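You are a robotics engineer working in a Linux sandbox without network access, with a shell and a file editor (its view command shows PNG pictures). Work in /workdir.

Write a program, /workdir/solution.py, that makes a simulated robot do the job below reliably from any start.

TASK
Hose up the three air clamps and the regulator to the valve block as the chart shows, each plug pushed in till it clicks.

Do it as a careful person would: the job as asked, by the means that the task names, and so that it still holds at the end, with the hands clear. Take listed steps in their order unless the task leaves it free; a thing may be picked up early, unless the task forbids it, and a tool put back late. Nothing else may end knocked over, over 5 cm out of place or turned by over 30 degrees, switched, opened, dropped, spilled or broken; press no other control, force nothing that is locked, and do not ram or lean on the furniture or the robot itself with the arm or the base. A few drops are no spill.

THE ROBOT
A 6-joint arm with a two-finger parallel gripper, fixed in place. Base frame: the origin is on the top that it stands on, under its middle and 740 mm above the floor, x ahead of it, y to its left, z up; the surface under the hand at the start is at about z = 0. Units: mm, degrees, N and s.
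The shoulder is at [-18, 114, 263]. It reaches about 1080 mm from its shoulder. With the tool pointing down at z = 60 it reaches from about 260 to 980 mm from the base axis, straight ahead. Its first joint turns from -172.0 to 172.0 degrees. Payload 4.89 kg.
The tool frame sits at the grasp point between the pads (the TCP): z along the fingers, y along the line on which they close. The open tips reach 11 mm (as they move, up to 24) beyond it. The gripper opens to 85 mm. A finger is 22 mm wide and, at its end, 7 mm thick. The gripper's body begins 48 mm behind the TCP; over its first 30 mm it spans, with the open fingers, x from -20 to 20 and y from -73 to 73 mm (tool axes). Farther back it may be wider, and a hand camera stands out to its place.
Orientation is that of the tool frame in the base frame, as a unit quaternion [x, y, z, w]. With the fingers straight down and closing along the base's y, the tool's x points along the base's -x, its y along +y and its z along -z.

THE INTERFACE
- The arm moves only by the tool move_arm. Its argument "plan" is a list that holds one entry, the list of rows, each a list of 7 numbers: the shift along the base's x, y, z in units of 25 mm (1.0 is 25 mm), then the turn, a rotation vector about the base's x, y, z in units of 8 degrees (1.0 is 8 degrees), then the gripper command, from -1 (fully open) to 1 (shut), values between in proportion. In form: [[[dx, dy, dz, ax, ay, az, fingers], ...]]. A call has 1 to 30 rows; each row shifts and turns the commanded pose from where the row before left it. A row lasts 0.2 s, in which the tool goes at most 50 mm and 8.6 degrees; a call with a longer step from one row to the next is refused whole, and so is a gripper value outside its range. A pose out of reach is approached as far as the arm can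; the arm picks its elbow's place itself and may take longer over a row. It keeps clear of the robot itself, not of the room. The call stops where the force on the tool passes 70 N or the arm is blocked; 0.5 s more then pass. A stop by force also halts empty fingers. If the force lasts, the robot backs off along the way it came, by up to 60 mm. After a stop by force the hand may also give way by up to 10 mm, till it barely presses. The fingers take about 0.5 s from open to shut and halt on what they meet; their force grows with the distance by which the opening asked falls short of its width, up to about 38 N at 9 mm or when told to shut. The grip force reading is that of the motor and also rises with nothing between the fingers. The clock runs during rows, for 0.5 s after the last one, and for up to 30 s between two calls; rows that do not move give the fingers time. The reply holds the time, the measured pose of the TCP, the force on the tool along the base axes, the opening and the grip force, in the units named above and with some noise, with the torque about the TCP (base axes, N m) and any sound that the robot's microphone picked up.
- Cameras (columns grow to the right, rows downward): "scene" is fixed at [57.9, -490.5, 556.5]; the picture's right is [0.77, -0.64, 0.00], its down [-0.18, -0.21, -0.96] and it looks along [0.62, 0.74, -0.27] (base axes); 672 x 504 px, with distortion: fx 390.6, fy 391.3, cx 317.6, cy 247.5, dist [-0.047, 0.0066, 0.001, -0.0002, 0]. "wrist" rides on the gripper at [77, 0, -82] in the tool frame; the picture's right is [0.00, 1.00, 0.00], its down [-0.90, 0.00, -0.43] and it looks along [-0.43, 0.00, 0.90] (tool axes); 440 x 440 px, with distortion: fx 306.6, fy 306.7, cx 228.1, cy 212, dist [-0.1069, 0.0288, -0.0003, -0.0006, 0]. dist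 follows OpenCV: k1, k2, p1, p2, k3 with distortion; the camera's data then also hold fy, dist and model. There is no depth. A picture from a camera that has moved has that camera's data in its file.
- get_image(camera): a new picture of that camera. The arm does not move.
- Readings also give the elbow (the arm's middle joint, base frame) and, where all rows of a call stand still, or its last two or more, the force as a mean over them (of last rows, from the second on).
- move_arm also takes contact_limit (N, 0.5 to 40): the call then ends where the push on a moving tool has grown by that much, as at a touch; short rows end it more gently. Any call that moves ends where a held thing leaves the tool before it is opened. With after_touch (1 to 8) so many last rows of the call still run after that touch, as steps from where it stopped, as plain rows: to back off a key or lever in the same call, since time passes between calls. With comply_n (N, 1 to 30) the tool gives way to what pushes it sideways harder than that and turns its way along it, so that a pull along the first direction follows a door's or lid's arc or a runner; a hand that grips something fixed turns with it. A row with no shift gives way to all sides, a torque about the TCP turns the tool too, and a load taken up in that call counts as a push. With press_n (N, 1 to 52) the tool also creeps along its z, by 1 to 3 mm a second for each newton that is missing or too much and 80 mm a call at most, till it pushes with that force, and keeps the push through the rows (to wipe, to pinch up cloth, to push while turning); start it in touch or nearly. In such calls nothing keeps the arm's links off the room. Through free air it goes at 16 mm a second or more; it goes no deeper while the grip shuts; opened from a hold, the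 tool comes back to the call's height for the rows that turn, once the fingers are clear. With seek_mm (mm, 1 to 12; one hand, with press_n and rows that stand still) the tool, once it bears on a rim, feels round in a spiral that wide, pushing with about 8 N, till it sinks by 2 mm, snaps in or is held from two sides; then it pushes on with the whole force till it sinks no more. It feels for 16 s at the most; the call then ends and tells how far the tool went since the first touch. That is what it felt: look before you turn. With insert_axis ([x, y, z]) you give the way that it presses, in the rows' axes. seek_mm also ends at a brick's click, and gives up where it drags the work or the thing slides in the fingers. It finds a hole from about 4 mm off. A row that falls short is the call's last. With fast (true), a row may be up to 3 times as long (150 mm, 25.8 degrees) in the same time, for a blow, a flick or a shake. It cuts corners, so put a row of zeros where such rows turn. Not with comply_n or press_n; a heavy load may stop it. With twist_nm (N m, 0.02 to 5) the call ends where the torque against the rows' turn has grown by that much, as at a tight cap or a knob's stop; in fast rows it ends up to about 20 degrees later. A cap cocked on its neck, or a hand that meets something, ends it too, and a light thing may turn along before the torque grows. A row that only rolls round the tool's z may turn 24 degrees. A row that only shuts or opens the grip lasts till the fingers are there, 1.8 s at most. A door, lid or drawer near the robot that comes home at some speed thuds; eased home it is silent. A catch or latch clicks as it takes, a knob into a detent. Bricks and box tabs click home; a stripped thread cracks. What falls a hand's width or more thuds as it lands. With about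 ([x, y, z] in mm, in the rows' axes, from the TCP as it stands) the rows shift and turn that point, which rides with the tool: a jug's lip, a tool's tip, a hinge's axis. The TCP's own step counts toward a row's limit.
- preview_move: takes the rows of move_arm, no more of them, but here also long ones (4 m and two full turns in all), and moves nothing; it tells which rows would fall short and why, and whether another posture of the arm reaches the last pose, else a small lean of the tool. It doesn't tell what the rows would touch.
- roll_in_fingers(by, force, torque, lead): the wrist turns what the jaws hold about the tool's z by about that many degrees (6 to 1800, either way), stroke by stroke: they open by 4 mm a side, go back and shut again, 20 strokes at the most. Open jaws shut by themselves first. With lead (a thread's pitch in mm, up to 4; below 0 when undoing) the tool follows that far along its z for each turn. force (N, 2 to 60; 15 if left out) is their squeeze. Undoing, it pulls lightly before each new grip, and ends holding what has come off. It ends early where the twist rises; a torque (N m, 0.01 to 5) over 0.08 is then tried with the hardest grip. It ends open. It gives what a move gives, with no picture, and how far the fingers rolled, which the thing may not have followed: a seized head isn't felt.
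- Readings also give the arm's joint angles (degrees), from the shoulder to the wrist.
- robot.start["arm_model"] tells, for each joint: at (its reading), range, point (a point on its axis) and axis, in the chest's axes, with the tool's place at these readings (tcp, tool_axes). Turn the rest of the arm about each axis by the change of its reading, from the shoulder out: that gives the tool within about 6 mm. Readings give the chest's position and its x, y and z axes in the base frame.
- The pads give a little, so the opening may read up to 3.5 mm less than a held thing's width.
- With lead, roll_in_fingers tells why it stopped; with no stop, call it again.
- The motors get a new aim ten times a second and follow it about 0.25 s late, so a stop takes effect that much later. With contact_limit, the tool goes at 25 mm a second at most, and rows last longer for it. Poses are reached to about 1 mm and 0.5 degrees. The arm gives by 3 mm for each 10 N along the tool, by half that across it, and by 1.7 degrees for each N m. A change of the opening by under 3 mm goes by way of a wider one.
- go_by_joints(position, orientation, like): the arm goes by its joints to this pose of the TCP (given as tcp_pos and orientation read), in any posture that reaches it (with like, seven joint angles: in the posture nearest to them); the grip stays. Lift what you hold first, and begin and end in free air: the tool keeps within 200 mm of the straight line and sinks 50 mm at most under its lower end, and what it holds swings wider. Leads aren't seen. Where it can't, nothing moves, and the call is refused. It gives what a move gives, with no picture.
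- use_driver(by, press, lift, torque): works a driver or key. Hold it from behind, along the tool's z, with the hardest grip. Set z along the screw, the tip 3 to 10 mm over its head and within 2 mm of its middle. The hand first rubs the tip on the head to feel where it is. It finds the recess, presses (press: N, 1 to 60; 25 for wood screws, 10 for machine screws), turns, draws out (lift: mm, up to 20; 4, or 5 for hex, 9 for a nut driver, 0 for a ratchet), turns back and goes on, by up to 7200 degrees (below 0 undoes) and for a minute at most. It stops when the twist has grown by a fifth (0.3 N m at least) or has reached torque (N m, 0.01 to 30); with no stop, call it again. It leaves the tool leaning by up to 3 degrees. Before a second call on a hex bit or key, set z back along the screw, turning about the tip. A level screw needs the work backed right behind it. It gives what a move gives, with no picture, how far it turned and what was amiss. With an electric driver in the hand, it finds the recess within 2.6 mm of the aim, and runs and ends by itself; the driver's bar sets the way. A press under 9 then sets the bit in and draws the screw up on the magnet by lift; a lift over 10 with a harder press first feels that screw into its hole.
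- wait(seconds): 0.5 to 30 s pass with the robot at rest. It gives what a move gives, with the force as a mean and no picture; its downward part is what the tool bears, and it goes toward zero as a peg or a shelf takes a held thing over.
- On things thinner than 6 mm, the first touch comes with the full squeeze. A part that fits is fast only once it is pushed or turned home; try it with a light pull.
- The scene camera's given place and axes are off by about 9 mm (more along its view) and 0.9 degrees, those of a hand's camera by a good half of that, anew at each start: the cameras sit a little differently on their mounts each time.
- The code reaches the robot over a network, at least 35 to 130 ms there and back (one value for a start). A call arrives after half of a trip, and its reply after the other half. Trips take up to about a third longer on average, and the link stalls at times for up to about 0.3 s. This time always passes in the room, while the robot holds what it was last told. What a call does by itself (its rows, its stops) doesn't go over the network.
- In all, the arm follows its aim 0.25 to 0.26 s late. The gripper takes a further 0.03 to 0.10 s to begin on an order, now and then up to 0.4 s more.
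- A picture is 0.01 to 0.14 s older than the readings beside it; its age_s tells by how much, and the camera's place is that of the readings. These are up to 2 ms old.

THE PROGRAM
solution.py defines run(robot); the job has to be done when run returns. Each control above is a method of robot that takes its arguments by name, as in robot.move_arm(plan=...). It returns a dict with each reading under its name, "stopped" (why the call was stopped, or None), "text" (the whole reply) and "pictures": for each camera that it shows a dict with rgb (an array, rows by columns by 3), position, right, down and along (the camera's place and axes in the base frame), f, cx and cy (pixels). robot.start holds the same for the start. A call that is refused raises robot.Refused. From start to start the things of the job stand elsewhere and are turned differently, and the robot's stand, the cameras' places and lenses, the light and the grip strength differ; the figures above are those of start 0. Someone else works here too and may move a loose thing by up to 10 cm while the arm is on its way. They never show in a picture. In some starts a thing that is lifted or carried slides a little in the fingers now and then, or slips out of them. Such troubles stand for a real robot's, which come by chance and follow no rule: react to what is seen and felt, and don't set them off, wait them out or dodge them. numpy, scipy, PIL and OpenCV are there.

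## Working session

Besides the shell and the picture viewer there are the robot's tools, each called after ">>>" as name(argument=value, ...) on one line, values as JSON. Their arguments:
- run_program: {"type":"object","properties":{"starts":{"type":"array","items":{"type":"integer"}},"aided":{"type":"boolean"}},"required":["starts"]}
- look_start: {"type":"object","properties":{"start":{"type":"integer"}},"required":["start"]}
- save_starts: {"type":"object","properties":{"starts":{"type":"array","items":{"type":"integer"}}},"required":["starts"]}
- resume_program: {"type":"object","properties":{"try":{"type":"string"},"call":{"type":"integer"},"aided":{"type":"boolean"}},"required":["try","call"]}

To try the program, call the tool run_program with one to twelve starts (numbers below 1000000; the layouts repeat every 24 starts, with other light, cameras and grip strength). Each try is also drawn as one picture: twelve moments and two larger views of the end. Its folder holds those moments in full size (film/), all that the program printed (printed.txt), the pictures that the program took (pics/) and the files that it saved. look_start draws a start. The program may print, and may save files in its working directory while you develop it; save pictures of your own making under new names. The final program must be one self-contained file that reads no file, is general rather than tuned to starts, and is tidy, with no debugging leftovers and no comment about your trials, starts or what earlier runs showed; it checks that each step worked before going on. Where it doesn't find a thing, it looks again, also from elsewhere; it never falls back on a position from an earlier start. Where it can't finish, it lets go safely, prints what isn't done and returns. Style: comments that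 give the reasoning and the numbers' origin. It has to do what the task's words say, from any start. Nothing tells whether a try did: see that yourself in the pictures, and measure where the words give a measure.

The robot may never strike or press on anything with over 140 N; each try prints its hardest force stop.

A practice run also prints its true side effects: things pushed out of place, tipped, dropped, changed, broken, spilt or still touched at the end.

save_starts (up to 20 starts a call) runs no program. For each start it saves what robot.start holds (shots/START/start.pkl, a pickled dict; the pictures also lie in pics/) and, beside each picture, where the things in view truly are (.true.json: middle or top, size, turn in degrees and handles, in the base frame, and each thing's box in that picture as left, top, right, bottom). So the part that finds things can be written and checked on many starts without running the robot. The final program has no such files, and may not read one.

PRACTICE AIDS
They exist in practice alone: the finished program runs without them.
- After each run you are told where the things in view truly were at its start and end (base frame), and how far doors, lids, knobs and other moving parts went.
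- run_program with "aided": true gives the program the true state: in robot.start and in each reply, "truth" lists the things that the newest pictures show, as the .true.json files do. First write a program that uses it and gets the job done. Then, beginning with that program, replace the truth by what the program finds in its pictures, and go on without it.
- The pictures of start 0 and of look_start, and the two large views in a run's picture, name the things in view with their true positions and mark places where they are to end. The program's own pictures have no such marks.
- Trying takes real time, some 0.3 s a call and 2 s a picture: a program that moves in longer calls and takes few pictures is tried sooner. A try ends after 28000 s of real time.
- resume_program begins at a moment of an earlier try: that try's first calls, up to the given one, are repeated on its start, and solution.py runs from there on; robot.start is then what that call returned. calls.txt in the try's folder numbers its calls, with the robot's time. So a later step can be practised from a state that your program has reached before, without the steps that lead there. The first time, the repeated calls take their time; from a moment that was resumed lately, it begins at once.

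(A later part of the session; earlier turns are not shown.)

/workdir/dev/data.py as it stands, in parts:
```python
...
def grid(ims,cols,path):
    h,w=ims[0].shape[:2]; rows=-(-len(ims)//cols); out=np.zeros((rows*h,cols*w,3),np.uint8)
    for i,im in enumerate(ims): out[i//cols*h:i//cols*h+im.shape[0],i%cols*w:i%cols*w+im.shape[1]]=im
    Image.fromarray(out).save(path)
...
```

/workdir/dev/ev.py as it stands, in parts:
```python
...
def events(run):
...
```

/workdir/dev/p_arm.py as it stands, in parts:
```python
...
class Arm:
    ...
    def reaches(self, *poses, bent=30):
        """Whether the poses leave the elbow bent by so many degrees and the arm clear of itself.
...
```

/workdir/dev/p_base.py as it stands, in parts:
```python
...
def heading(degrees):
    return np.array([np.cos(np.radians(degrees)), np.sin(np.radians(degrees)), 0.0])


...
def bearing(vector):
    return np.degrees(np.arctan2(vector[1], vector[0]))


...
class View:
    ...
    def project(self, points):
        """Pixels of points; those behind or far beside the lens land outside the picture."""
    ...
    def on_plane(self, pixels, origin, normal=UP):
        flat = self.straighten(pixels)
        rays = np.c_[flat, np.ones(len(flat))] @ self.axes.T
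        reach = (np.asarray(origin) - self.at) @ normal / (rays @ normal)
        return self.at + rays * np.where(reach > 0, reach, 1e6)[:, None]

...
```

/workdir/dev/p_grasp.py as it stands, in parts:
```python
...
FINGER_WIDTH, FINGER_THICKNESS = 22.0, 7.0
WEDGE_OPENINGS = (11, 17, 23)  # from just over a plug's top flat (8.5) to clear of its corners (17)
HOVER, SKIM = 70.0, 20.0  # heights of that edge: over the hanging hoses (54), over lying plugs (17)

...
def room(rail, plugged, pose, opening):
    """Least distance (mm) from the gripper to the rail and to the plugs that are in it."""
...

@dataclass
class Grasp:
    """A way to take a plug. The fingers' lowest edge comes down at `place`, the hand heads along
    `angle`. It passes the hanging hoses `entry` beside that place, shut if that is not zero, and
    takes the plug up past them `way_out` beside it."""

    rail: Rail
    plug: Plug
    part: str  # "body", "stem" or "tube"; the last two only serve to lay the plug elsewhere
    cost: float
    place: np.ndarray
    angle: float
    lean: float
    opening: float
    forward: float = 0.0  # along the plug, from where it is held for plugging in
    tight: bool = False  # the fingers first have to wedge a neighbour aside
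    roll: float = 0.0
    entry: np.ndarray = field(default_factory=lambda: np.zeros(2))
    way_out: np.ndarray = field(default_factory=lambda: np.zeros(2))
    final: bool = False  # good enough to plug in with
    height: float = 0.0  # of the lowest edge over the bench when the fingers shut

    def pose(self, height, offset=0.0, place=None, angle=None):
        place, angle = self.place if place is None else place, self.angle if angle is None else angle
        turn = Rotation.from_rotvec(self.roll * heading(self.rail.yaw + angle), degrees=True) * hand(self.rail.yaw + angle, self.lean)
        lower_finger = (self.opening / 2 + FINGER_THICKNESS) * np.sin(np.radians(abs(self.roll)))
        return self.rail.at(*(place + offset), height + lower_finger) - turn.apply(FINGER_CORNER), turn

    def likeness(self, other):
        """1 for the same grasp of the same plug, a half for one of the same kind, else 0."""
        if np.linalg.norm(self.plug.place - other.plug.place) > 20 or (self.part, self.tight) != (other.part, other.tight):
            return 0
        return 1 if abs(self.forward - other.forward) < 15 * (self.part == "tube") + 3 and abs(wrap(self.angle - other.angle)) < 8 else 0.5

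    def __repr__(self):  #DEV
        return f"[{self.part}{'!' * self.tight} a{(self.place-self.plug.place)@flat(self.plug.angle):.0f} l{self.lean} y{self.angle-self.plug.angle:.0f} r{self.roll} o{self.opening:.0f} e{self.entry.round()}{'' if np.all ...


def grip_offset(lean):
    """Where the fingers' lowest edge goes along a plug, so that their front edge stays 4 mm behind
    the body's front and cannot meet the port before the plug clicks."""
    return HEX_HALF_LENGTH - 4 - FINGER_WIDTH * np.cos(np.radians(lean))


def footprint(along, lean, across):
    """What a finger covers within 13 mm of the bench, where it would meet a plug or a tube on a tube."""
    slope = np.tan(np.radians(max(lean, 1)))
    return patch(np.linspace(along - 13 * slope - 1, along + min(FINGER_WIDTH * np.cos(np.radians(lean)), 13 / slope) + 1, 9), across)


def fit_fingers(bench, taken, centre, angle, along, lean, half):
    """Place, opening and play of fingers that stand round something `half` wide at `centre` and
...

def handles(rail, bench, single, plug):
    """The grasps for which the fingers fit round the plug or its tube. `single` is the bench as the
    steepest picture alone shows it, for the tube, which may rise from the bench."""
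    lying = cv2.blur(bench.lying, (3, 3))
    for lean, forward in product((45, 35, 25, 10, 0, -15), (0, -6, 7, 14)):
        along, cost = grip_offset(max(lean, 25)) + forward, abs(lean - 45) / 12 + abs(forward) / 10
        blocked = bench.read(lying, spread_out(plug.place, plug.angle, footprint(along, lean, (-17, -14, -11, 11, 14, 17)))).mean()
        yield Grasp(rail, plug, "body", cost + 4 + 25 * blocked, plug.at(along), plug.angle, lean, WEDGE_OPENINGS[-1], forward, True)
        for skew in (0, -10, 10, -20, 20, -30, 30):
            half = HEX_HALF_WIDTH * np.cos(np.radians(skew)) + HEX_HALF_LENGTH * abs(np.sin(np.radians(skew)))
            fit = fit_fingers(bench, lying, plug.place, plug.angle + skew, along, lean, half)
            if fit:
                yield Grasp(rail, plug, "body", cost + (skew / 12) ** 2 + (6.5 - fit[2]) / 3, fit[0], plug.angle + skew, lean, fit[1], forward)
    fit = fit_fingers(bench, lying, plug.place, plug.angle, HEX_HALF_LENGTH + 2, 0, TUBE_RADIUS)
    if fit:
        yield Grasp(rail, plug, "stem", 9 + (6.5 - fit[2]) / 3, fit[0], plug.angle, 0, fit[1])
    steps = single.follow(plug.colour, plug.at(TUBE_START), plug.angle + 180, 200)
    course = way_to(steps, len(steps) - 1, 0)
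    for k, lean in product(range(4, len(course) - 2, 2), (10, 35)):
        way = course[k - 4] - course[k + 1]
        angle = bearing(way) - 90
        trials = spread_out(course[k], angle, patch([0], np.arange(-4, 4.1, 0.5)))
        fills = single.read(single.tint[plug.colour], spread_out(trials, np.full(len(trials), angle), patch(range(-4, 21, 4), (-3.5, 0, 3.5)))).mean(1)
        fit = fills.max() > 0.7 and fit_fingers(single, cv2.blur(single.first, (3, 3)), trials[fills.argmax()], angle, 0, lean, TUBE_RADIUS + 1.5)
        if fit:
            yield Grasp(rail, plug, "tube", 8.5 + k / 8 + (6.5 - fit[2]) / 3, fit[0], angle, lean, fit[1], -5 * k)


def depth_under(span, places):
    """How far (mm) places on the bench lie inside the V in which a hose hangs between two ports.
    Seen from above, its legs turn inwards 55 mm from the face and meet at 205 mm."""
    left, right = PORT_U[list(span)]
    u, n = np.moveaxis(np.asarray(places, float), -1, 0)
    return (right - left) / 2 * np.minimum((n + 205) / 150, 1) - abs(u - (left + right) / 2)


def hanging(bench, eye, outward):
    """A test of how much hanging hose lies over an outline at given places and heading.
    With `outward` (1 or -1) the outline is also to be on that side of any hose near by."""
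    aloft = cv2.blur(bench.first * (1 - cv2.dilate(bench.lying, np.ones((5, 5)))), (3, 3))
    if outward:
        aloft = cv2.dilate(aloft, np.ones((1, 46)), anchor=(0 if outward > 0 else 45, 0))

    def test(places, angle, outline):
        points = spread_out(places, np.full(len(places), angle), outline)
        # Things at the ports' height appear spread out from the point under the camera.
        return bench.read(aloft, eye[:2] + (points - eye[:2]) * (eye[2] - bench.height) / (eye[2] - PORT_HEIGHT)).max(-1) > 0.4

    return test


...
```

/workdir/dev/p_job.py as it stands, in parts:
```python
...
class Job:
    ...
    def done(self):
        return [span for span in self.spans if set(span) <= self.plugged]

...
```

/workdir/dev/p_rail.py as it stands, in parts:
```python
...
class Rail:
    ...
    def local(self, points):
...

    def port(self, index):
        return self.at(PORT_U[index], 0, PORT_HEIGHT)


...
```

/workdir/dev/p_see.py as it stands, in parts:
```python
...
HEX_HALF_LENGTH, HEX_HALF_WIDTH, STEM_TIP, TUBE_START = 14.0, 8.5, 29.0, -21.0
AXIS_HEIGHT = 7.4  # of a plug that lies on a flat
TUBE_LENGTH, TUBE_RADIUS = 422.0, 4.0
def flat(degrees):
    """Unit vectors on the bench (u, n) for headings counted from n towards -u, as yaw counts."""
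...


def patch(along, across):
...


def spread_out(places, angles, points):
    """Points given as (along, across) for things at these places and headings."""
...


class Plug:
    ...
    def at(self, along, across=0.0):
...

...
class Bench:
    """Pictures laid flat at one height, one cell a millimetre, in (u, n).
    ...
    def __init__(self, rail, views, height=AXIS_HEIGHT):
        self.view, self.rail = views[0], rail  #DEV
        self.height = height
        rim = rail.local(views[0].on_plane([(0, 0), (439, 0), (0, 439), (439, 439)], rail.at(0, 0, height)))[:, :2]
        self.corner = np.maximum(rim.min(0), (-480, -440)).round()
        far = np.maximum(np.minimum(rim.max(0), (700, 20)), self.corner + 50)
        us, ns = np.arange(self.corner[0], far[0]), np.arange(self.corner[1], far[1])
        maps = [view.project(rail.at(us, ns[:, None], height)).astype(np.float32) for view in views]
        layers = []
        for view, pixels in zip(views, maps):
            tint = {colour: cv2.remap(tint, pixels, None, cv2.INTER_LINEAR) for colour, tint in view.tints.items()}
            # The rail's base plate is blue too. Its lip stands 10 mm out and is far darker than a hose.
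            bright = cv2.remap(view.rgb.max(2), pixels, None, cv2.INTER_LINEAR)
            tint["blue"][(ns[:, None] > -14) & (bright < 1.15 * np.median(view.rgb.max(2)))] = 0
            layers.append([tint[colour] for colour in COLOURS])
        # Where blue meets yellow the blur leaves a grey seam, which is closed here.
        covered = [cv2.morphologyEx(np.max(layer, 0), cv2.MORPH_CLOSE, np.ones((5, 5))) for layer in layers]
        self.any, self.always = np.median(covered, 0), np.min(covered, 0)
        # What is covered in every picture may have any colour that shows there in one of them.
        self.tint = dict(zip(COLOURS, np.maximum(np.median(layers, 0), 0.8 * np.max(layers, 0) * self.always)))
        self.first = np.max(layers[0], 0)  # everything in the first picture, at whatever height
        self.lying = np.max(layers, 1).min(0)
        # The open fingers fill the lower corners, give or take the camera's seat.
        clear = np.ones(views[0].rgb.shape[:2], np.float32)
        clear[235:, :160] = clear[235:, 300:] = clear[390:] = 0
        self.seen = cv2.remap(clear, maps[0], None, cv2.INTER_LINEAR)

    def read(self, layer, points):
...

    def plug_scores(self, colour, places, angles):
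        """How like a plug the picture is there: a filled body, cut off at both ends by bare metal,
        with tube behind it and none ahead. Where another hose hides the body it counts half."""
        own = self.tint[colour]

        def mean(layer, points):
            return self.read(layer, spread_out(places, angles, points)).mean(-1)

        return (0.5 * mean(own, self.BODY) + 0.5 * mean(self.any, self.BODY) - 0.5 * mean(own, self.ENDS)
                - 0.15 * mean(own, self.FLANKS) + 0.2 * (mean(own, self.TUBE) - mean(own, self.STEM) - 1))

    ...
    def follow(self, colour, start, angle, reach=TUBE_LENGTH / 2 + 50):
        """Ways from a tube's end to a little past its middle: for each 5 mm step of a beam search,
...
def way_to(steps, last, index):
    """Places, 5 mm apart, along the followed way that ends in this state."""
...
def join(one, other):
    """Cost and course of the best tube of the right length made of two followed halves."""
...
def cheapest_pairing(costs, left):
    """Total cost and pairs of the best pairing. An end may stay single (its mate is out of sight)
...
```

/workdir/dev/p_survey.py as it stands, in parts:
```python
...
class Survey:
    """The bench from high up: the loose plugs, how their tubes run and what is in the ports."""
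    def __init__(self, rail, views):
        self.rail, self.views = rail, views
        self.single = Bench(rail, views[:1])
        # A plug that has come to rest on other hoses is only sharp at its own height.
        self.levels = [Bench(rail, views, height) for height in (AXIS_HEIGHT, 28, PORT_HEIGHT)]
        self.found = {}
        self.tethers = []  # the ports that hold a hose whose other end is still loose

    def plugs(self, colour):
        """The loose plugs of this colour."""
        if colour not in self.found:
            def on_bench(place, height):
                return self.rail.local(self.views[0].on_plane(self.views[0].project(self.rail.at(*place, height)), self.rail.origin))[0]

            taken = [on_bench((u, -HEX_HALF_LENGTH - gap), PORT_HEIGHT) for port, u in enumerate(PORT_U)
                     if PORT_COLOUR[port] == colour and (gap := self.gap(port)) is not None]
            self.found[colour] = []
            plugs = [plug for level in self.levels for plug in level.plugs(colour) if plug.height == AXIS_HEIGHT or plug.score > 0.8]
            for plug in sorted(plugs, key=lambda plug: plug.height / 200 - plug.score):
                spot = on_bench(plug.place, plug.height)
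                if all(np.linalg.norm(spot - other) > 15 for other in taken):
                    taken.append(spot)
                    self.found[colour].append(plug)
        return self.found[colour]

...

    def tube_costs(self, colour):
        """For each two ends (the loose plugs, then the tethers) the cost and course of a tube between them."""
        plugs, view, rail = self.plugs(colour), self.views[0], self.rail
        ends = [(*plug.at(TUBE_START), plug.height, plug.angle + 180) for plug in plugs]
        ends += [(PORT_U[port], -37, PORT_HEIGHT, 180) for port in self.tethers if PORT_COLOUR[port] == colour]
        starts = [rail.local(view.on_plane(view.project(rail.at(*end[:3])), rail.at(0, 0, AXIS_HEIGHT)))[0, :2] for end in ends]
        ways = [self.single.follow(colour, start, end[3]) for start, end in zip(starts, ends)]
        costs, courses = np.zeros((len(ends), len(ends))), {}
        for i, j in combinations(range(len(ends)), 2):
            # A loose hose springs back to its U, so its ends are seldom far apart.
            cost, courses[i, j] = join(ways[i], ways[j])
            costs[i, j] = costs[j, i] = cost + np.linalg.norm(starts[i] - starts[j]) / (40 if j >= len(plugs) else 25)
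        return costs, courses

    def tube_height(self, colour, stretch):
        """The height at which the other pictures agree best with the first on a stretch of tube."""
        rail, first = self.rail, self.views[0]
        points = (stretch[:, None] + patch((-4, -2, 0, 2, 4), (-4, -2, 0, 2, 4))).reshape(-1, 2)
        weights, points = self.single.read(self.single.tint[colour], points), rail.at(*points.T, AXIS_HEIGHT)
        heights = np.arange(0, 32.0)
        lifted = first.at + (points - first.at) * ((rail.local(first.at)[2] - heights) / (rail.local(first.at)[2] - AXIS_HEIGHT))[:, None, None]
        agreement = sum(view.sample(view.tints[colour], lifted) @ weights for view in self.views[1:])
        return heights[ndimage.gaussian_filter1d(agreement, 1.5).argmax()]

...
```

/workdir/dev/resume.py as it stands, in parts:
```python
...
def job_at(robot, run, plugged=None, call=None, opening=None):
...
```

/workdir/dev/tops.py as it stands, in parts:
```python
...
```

```bash
cd /workdir/dev; python3 - <<'E'
s=open('p_grasp.py').read()
a=s.index("@dataclass\nclass Grasp"); b=s.index("    def pose(self, height")
s=s[:a]+'''@dataclass
class Grasp:
    """A way to take a plug. The fingers' lowest edge comes down at `place`, the hand heads along
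    `angle`. Offsets from there: at `entry` it passes the hanging hoses, at `back` it starts its
    last descent (getting there shut), and at `way_out` it takes the plug up past them."""

    rail: Rail
    plug: Plug
    part: str  # "body", "stem" or "tube"; the last two only serve to lay the plug elsewhere
    cost: float
    place: np.ndarray
    angle: float
    lean: float
    opening: float
    forward: float = 0.0  # along the plug and its tube, from where it is held for plugging in
    tight: bool = False  # the fingers first have to wedge a neighbour aside
    raised: float = 0.0  # of what is gripped, over where it would lie on the bench
    roll: float = 0.0
    entry: np.ndarray = field(default_factory=lambda: np.zeros(2))
    back: np.ndarray = field(default_factory=lambda: np.zeros(2))
    way_out: np.ndarray = field(default_factory=lambda: np.zeros(2))
    final: bool = False  # good enough to plug in with
    height: float = 0.0  # of the lowest edge over the bench when the fingers shut

'''+s[b:]
s=s.replace("""r{self.roll} o{self.opening:.0f} e{self.entry.round()}""","""r{self.roll} o{self.opening:.0f}{' z%d' % self.raised if self.raised else ''}{' slant' * int(self.back.any())} e{self.entry.round()}""")
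a=s.index("def handles("); b=s.index("def depth_under")
s=s[:a]+'''def handles(rail, bench, plug):
    """The grasps for which the fingers fit round the plug."""
    lying = cv2.blur(bench.lying, (3, 3))
    for lean, forward in product((45, 35, 25, 10, 0, -15), (0, -6, 7, 14)):
        along, cost = grip_offset(max(lean, 25)) + forward, abs(lean - 45) / 12 + abs(forward) / 10
        blocked = bench.read(lying, spread_out(plug.place, plug.angle, footprint(along, lean, (-17, -14, -11, 11, 14, 17)))).mean()
        yield Grasp(rail, plug, "body", cost + 4 + 25 * blocked, plug.at(along), plug.angle, lean, WEDGE_OPENINGS[-1], forward, True)
        for skew in (0, -10, 10, -20, 20, -30, 30):
            half = HEX_HALF_WIDTH * np.cos(np.radians(skew)) + HEX_HALF_LENGTH * abs(np.sin(np.radians(skew)))
            fit = fit_fingers(bench, lying, plug.place, plug.angle + skew, along, lean, half)
            if fit:
                yield Grasp(rail, plug, "body", cost + (skew / 12) ** 2 + (6.5 - fit[2]) / 3, fit[0], plug.angle + skew, lean, fit[1], forward)
    fit = fit_fingers(bench, lying, plug.place, plug.angle, HEX_HALF_LENGTH + 2, 0, TUBE_RADIUS)
    if fit:
        yield Grasp(rail, plug, "stem", 9 + (6.5 - fit[2]) / 3, fit[0], plug.angle, 0, fit[1])


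'''+s[b:]
a=s.index("def hanging(");
s=s[:a]+'''def hanging(bench, outward=0):
    """A test of how much hanging hose lies over an outline at given places and heading.
    With `outward` (1 or -1) the outline is also to be on that side of any hose near by."""
    aloft = cv2.blur(bench.first * (1 - cv2.dilate(bench.lying, np.ones((5, 5)))), (3, 3))
    if outward:
        aloft = cv2.dilate(aloft, np.ones((1, 46)), anchor=(0 if outward > 0 else 45, 0))

    def test(places, angle, outline):
        points = spread_out(places, np.full(len(places), angle), outline)
        return bench.read(aloft, bench.in_line(points, PORT_HEIGHT, bench.height)).max(-1) > 0.4

    return test


def fingertips(grasp, opening):
    half = opening / 2 + FINGER_THICKNESS + 1.5
    return patch(np.linspace(-4, FINGER_WIDTH * np.cos(np.radians(grasp.lean)) + 5, 9), np.linspace(-half, half, 13))


def find_way_out(grasp, in_the_way):
    """The nearest offset at which the held plug rises clear of the hanging hoses and to which the
    fingers get without pushing one along. A hose that it lifted would be dragged to the port."""
    steps = patch(range(-60, 21, 4), range(-60, 61, 4))
    steps = steps[np.argsort(np.linalg.norm(steps, axis=1))]
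    steps = steps[~in_the_way(grasp.plug.place + grasp.entry + steps, grasp.plug.angle, patch(range(-9, 34, 3), range(-9, 10, 3)))]
    for share in (1, 0.75, 0.5, 0.25):
        if len(steps):
            steps = steps[~in_the_way(grasp.place + grasp.entry + share * steps, grasp.angle, fingertips(grasp, 0))]
    return grasp.entry + (steps[0] if len(steps) else 0)


def find_way_in(grasp, plugged, in_the_way):
    """The grasp with a way down to it that meets neither the rail nor a hanging hose, or None."""
    def clear(heights, offset, opening):
        return all(room(grasp.rail, plugged, grasp.pose(grasp.raised + height, offset), opening) > 0.5 for height in heights)

    if not clear((1, 10, SKIM), 0, grasp.opening):
        # Along their own length the fingers get in under the plugs that are in the rail.
        back = -SKIM * np.tan(np.radians(grasp.lean)) * flat(grasp.angle)
        if grasp.tight or not all(clear([1 + share * SKIM], share * back, grasp.opening) for share in (0, 0.5, 1)):
            return None
        grasp = replace(grasp, back=back, entry=back, cost=grasp.cost + 1)
    upwards = np.arange(SKIM, HOVER + 1 - grasp.raised, 10)
    over = grasp.raised > 20 or not in_the_way((grasp.place + grasp.back)[None], grasp.angle, fingertips(grasp, grasp.opening))[0]
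    if over and clear(upwards, grasp.back, grasp.opening):
        return grasp
    offsets = patch(range(-40, 21, 4), range(-56, 57, 4))
    offsets = spread_out(grasp.back, grasp.angle, offsets[np.argsort(np.linalg.norm(offsets, axis=1))][1:])
    for offset in offsets[~in_the_way(grasp.place + offsets, grasp.angle, fingertips(grasp, 0))][:60]:
        if clear(upwards, offset, 0):
            return replace(grasp, entry=offset, cost=grasp.cost + 1 + np.linalg.norm(offset - grasp.back) / 20)
    return None


def best_grasp(arm, plugged, grasps, spoilt, in_the_way):
    """The cheapest of the grasps that can be carried out, or None. Those like earlier ones that
    came to nothing (`spoilt`) cost more."""
    best = None
    for grasp in grasps:
        grasp.cost += 4 * (not grasp.final) + 4 * sum(grasp.likeness(other) for other in spoilt)
    for grasp in sorted(grasps, key=lambda each: each.cost):
        if best and grasp.cost >= best.cost:
            break
        if room(grasp.rail, plugged, grasp.pose(grasp.raised + 1), grasp.opening) > 0.5 and arm.reaches(grasp.pose(grasp.raised), grasp.pose(HOVER), bent=15):
            grasp = find_way_in(grasp, plugged, in_the_way)
            if grasp and not (best and best.cost < grasp.cost):
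                best = grasp
    return best


def plan_grasp(arm, plugged, bench, plug, leans, spoilt, keep_out, outward):
    """The best grasp of the plug itself, or None. `leans` are those with which its port can be
    reached, `keep_out` the spans that it had better not be lifted from, since its hose would then
    hook round theirs."""
    raised, grasps = plug.height - AXIS_HEIGHT, []
    for grasp, roll in product(list(handles(bench.rail, bench, plug)), (0, -6, -12)):
        on_body = grasp.part == "body"
        if on_body or not roll:
            final = on_body and not (roll or raised or grasp.forward) and grasp.lean in leans
            depth = max([depth_under(span, grasp.place) for span in keep_out], default=0)
            grasps.append(replace(grasp, raised=raised, roll=roll, final=final, cost=grasp.cost - roll / 3 + np.clip(depth / 4, 0, HOOK)))
    depth = max([depth_under(span, plug.place) for span in keep_out], default=-np.inf)
    for side in [outward] * int(-30 < depth < 35) + [0]:
        in_the_way = hanging(bench, side)
        best = best_grasp(arm, plugged, [replace(grasp) for grasp in grasps], spoilt, in_the_way)
        if best:
            return replace(best, way_out=find_way_out(best, in_the_way))
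    return None
'''
s=s.replace("HOVER, SKIM =","HOOK = 10\nHOVER, SKIM =")
open('p_grasp.py','w').write(s)

s=open('p_see.py').read()
s=s.replace('''        self.view, self.rail = views[0], rail  #DEV
        self.height = height
''','''        self.view = views[0]  #DEV
        self.rail, self.height, self.eye = rail, height, rail.local(views[0].at)
''')
s=s.replace('''    def plug_scores(self''','''    def in_line(self, places, height, new_height):
        """Where the first picture's lines of sight through places at one height pass another."""
        return self.eye[:2] + (places - self.eye[:2]) * (self.eye[2] - new_height) / (self.eye[2] - height)

    def plug_scores(self''')
open('p_see.py','w').write(s)

s=open('p_survey.py').read()
s=s.replace('''        self.found = {}
''','''        self.found, self.traced = {}, {}
''')
s=s.replace('''            def on_bench(place, height):
                return self.rail.local(self.views[0].on_plane(self.views[0].project(self.rail.at(*place, height)), self.rail.origin))[0]

            taken = [on_bench((u, -HEX_HALF_LENGTH - gap), PORT_HEIGHT) for port, u in enumerate(PORT_U)''','''            taken = [self.single.in_line((u, -HEX_HALF_LENGTH - gap), PORT_HEIGHT, 0) for port, u in enumerate(PORT_U)''')
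s=s.replace("spot = on_bench(plug.place, plug.height)","spot = self.single.in_line(plug.place, plug.height, 0)")
a=s.index("    def tube_costs"); b=s.index("    def tube_height")
s=s[:a]+'''    def tube_costs(self, colour):
        """For each two ends (the loose plugs, then the tethers) the cost and course of a tube between them."""
        if colour not in self.traced:
            plugs = self.plugs(colour)
            ends = [(plug.at(TUBE_START), plug.height, plug.angle + 180) for plug in plugs]
            ends += [((PORT_U[port], -37), PORT_HEIGHT, 180) for port in self.tethers if PORT_COLOUR[port] == colour]
            starts = [self.single.in_line(place, height, AXIS_HEIGHT) for place, height, _ in ends]
            ways = [self.single.follow(colour, start, end[2]) for start, end in zip(starts, ends)]
            costs, courses = np.zeros((len(ends), len(ends))), {}
            for i, j in combinations(range(len(ends)), 2):
                # A loose hose springs back to its U, so its ends are seldom far apart.
                cost, courses[i, j] = join(ways[i], ways[j])
                costs[i, j] = costs[j, i] = cost + np.linalg.norm(starts[i] - starts[j]) / (40 if j >= len(plugs) else 25)
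                courses[j, i] = courses[i, j][::-1]
            courses.update({(i, i): way_to(way, len(way) - 1, 0) for i, way in enumerate(ways)})
            self.traced[colour] = costs, courses
        return self.traced[colour]

'''+s[b:]
s=s.replace("heights = np.arange(0, 32.0)\n","heights = np.arange(0, highest)\n").replace("def tube_height(self, colour, stretch):","def tube_height(self, colour, stretch, highest=32.0):")
s+='''
    def pinches(self, plug):
        """Grasps of the tube behind a plug. It may rise from the bench, so each stretch is taken at
        the height at which the pictures agree on it."""
        own, (costs, courses) = self.plugs(plug.colour).index(plug), self.tube_costs(plug.colour)
        pair = next((pair for pair in cheapest_pairing(costs, list(range(len(costs))))[1] if own in pair), (own, own))
        course, single = courses[own, sum(pair) - own], self.single
        taken = cv2.blur(np.maximum(self.levels[0].lying, Bench(self.rail, self.views, 18).lying), (3, 3))
        for k in range(4, 40, 2):
            angle = bearing(course[k - 4] - course[k + 1]) - 90
            trials = spread_out(course[k], angle, patch([0], np.arange(-4, 4.1, 0.5)))
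            fills = single.read(single.tint[plug.colour], spread_out(trials, np.full(len(trials), angle), patch(range(-4, 21, 4), (-3, 0, 3)))).mean(1)
            height = self.tube_height(plug.colour, course[k - 4:k + 2], 60.0)
            # Only a stretch that is in plain sight will do, and one below the hoses that are in.
            if fills.max() < 0.65 or height > 34:
                continue
            spot = single.in_line(trials[fills.argmax()], AXIS_HEIGHT, height)
            for lean in (10, 35):
                fit = fit_fingers(self.levels[0], taken, spot, angle, 0, lean, TUBE_RADIUS + 2.5)
                if fit:
                    cost = 6 + k / 8 + height / 8 + (6.5 - fit[2]) / 3
                    yield Grasp(self.rail, plug, "tube", cost, fit[0], angle, lean, fit[1], TUBE_START - 5 * k, raised=max(height - 12, 0))
'''
open('p_survey.py','w').write(s)
E
cat > t_pin.py <<'E'
from ev import *
import types, resume, sys, time
ims=[]
for run,i,colour,place in [('021_start99',45,'yellow',(7,-30)),('021_start107',31,'blue',(345,-34)),('021_start108',21,'blue',(218,-105)),('021_start108',21,'blue',(241,-124)),('021_start108',65,'blue',(271,-56)),('021_start108',62,'blue',(296,-98))]+eval(sys.argv[1] if sys.argv[1:] else '[]'):
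    l=events(run); robot=types.SimpleNamespace(start=dict(l['start'])); e=l['ev'][i]
    job=resume.job_at(robot,run,plugged=e[2]); rail=job.rail; t=time.time()
    sv=Survey(rail,e[1]); sv.tethers=[port for span in job.spans for port in span if set(span) & job.plugged == {port}]
    plug=min(sv.plugs(colour),key=lambda p:np.linalg.norm(p.place-place)); gs=list(sv.pinches(plug))
    for g in gs: g.cost+=max(0,*[depth_under(s,g.place) for s in job.done()])/4
    b=best_grasp(job.arm,job.plugged,gs,[],hanging(sv.levels[0])); print(run,i,plug,len(gs),b,round(time.time()-t,1))
    v=e[1][0]; im=np.clip(v.rgb*(100/np.median(v.rgb))**0.7,0,255).astype(np.uint8); im=cv2.resize(im,None,fx=2,fy=2,interpolation=cv2.INTER_CUBIC)
    for g in gs: cv2.circle(im,tuple((2*v.project(rail.at(*g.place,g.raised+8))).astype(int)),2,(255,255,255),-1)
    if b:
        cv2.circle(im,tuple((2*v.project(rail.at(*b.place,b.raised+8))).astype(int)),7,(255,0,0),2); cv2.circle(im,tuple((2*v.project(rail.at(*(b.place+b.entry),50))).astype(int)),4,(0,255,0),2)
    ims.append(im[60:560,200:700])
    h=l['ev'][i+1]
    if h[0]=='hover' and h[3]:
        print('    ',h[3],plan_grasp(job.arm,job.plugged,Bench(rail,h[1],h[3].height),h[3],[45,35,25],[],[(4,10),(5,11)],np.sign(place[0]-180)))
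grid(ims,min(4,len(ims)),'/workdir/dev/m1.png')
E
python3 brief.py 021_start118:20-62 | cut -c1-300; python3 t_pin.py
```

```text
== 021_start118

#22 s320 hose [b(326,-121,19), b(381,-91,14)] 1 pick b(326,-121,19) [body a-6 l45 o30 c0.0] h0.4 f1 w17.1 3A r0 OK; 
#25 s421 hose [y(404,-122,-75), y(414,-162,-75)] 1 pick y(402,-123,-76) [body a-6 l45 o30 c0.0] h-0.1 f1 w17.2 3B r0 False| True; 
#29 s300 mate (b(304,-44,-37), 18, 18) 80 mate (y(376,-153,-74), 38, 18) 100; 
#30 s326 mate (y(376,-153,-74), 39, 19) 100 pick y(373,-153,-76) [body a-6 l45 o30 c0.0] h0.1 f1 w17.0 WHITE OPEN r0 False| False home True; 
#34 s290 mate (b(290,-28,-27), 18, 18) 80 pick b(290,-28,-28) [body a-5 l45 y10 r-6 o35 e[ 39. -34.] c18.6] h21.3 f6 w0.2 MISS move; 
#38 s230 mate (b(270,-26,-20), 36, 16) 100 no grasp b(270,-26,-20) b(270,-26,-24) pick b(272,-24,-22) [tube a-87 l10 y92 r0 o24 c16.8] h0.4 f2 w4.5 move lay [ 392. -144.] -67 6.7 stopped [ 363. -154. 20.]; 
#41 s350 mate (b(196,-111,80), 16, 16) 80 pick b(193,-110,86) [tube a-125 l10 y-14 r0 o24 c15.0] h0.7 f2 w0.2 MISS move; 
#45 s290 mate (b(191,-113,82), 13, 13) 80 pick b(189,-112,85) [tube a-126 l35 y-3 r0 o24 c17.0] h-0.0 f2 w1.8 MISS move; 
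#49 s230 mate (b(190,-114,82), 33, 13) 100 pick b(190,-114,82,z14) [tube a-146 l10 y-8 r0 o24 c19.5] h-0.1 f1 w0.0 MISS move; 
#53 s350 mate (b(189,-113,82), 14, 14) 80 pick b(189,-114,85,z14) [tube a-165 l10 y-16 r0 o24 c22.0] h1.1 f1 w1.9 MISS move withdraw stopped [ 361. -142. 60.] [-2. 4. -1.]; 
#57 s290 mate (b(182,-162,112), 15, 15) 80 pick b(178,-162,116|0.80) [body a-6 l45 o30 e[-7. 5.] x[ 1. 25.] c7.5] h0.7 f3 w17.1 carry stopped row 16: the force on the tool changed by as much [300. -78. 67.] lay [ 386. -170.] -73 4.2 stopped [296. -90. 66.]; 
#61 s230 mate (b(227,-160,97|0.76), 20, 20) 80 pick b(227,-158,95|0.68) [body a-5 l45 y20 r0 o39 e[ 12. -25.] x[ 12. -37.] c6.4] h14.2 f2 w38.6 MISS move; Traceback (most recent call last):
  File "/workdir/dev/t_pin.py", line 8, in <module>
    plug=min(sv.plugs(colour),key=lambda p:np.linalg.norm(p.place-place)); gs=list(sv.pinches(plug))
                                                                              ~~~~^^^^^^^^^^^^^^^^^^
  File "/workdir/dev/p_survey.py", line 129, in pinches
    taken = cv2.blur(np.maximum(self.levels[0].lying, Bench(self.rail, self.views, 18).lying), (3, 3))
                     ~~~~~~~~~~^^^^^^^^^^^^^^^^^^^^^^^^^^^^^^^^^^^^^^^^^^^^^^^^^^^^^^^^^^^^^^
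ValueError: operands could not be broadcast together with shapes (460,787) (460,768) 
```

```bash
cd /workdir/dev; python3 - <<'E'
s=open('p_survey.py').read()
s=s.replace("""        taken = cv2.blur(np.maximum(self.levels[0].lying, Bench(self.rail, self.views, 18).lying), (3, 3))
""","""        levels = [Bench(self.rail, self.views, height) for height in (6, 16, 26)]
""")
s=s.replace("""            for lean in (10, 35):
                fit = fit_fingers(self.levels[0], taken, spot, angle, 0, lean, TUBE_RADIUS + 2.5)
""","""            level = min(levels, key=lambda each: abs(each.height - height))
            for lean in (10, 35):
                fit = fit_fingers(level, level.lying, spot, angle, 0, lean, TUBE_RADIUS + 2.5)
""")
open('p_survey.py','w').write(s)
E
python3 t_pin.py "[('021_start118',34,'blue',(290,-28)),('021_start118',41,'blue',(196,-111))]"
```

```text
021_start99 45 y(7,-30,24|0.95) 14 [tube a-107 l10 y-0 r0.0 o26 z22 e[0. 0.] c18.4] 4.7
     y(9,-30,27|1.00) [body a-11 l45 y-10 r0 o35 slant e[  7. -23.] c7.5]
021_start107 31 b(345,-34,-32|0.94) 18 [tube a-136 l10 y6 r0.0 o25 z20 e[14. -7.] x[0. 0.] c18.9] 3.7
     b(343,-34,-33|0.99) [body a-5 l45 y30 r0 o42 slant e[ -1. -24.] c8.4]
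021_start108 21 b(218,-105,-38|0.98) 23 [tube a-137 l10 y-2 r0.0 o26 e[0. 0.] c13.1] 3.3
     b(242,-125,-47|0.97) [body a-6 l45 y0 r0 o28 e[ 22. -23.] c8.5]
021_start108 21 b(241,-124,-42|0.93) 7 [tube a-126 l35 y0 r0.0 o26 z22 e[0. 0.] c17.0] 3.5
     b(242,-125,-47|0.97) [body a-6 l45 y0 r0 o28 e[ 22. -23.] c8.5]
021_start108 65 b(271,-56,-31|0.97) 8 [tube a-204 l35 y-23 r0.0 o26 e[0. 0.] c15.8] 4.1
     b(271,-56,-32|0.98) [body a-6 l45 y0 r0 o30 e[-9.  1.] x[-17.   1.] c11.4]
021_start108 62 b(296,-98,-49|0.85) 7 [tube a-201 l10 y-13 r0.0 o26 z7 e[0. 0.] c16.9] 4.6
     b(295,-98,-50|0.95) [body a-6 l45 y0 r0 o30 e[ 5. -6.] c1.4]
021_start118 34 b(290,-28,-27|0.99) 10 [tube a-122 l35 y77 r0.0 o26 e[-14.  -4.] x[0. 0.] c15.0] 5.1
     b(290,-28,-28|0.99) [body a-5 l45 y10 r0 o35 slant e[ 39. -34.] c13.4]
021_start118 41 b(196,-111,80|0.93) 0 None 4.5
     b(193,-111,81|0.94) [body a-5 l45 y-10 r0 o35 e[ 4. -1.] c11.9]
```

View /workdir/dev/m1.png

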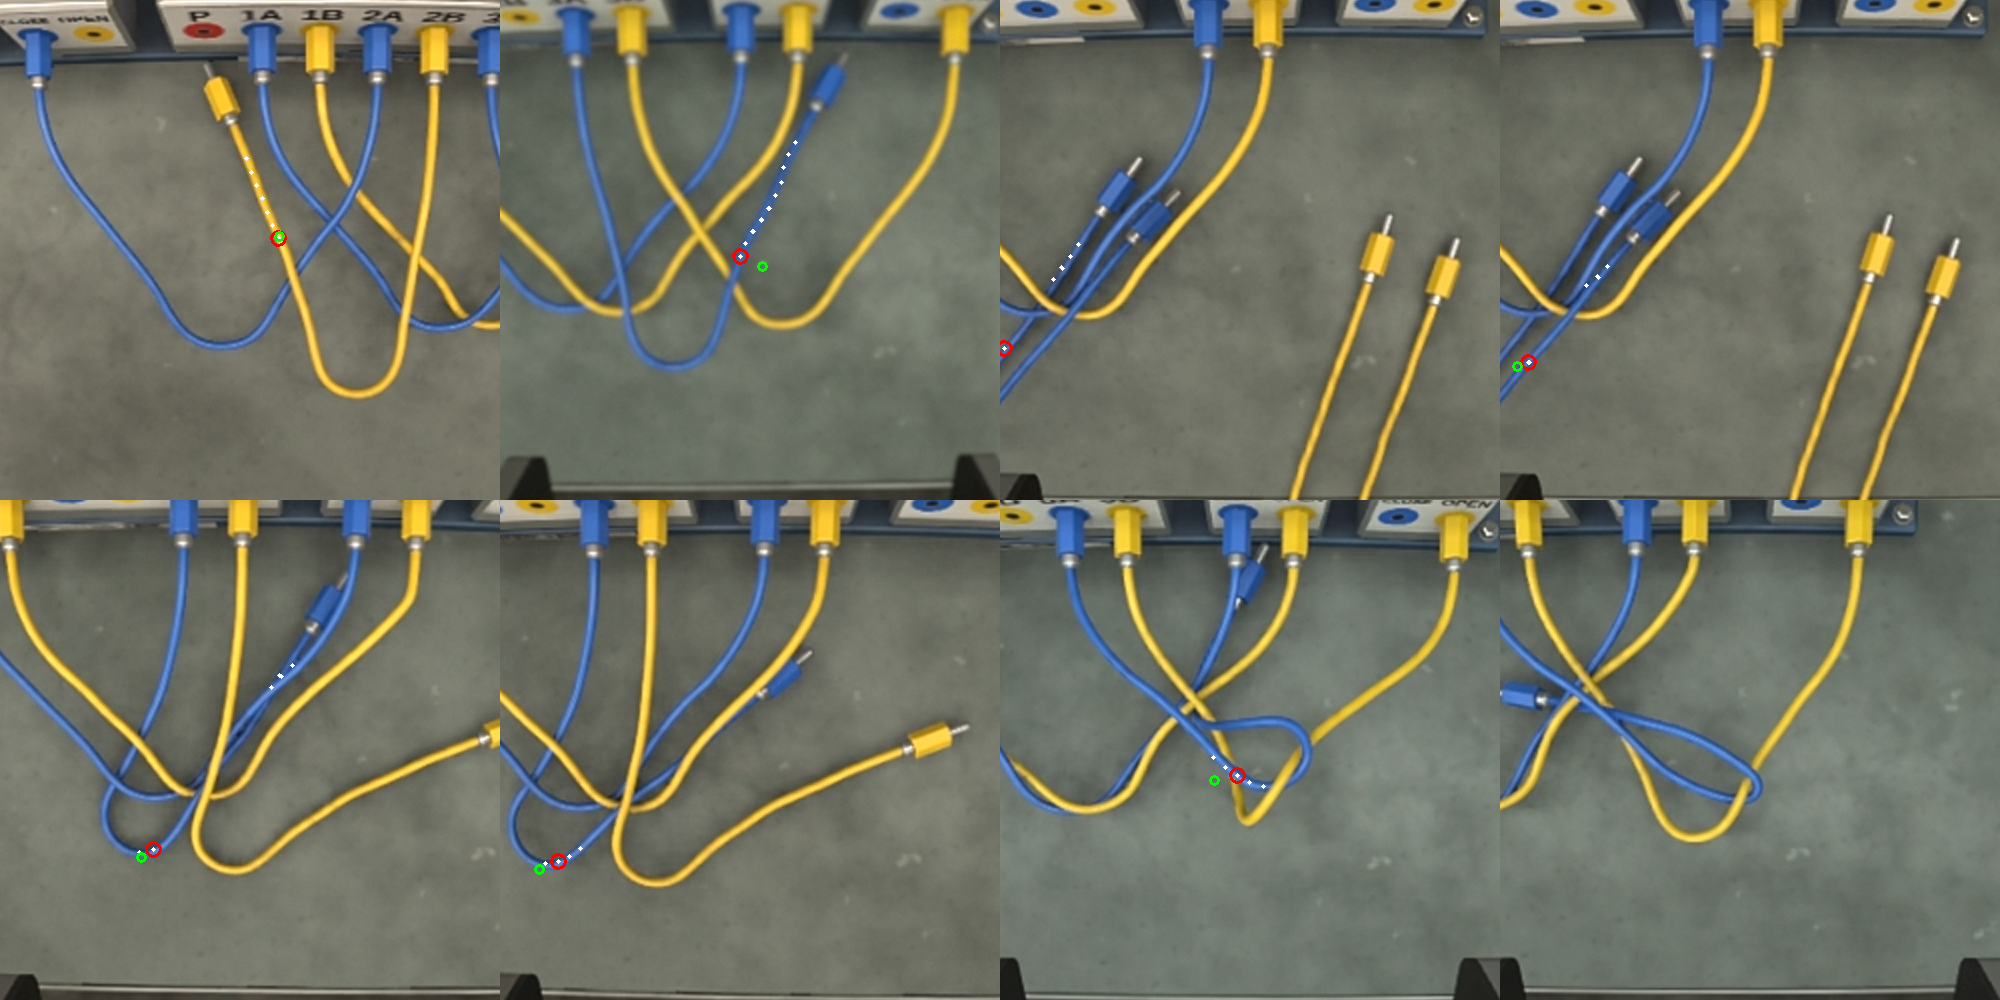

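```bash
cd /workdir/dev; python3 tops.py 021_start108 22,23,49,50,52,53,63,64,65,66
```

```text
(no output)
```

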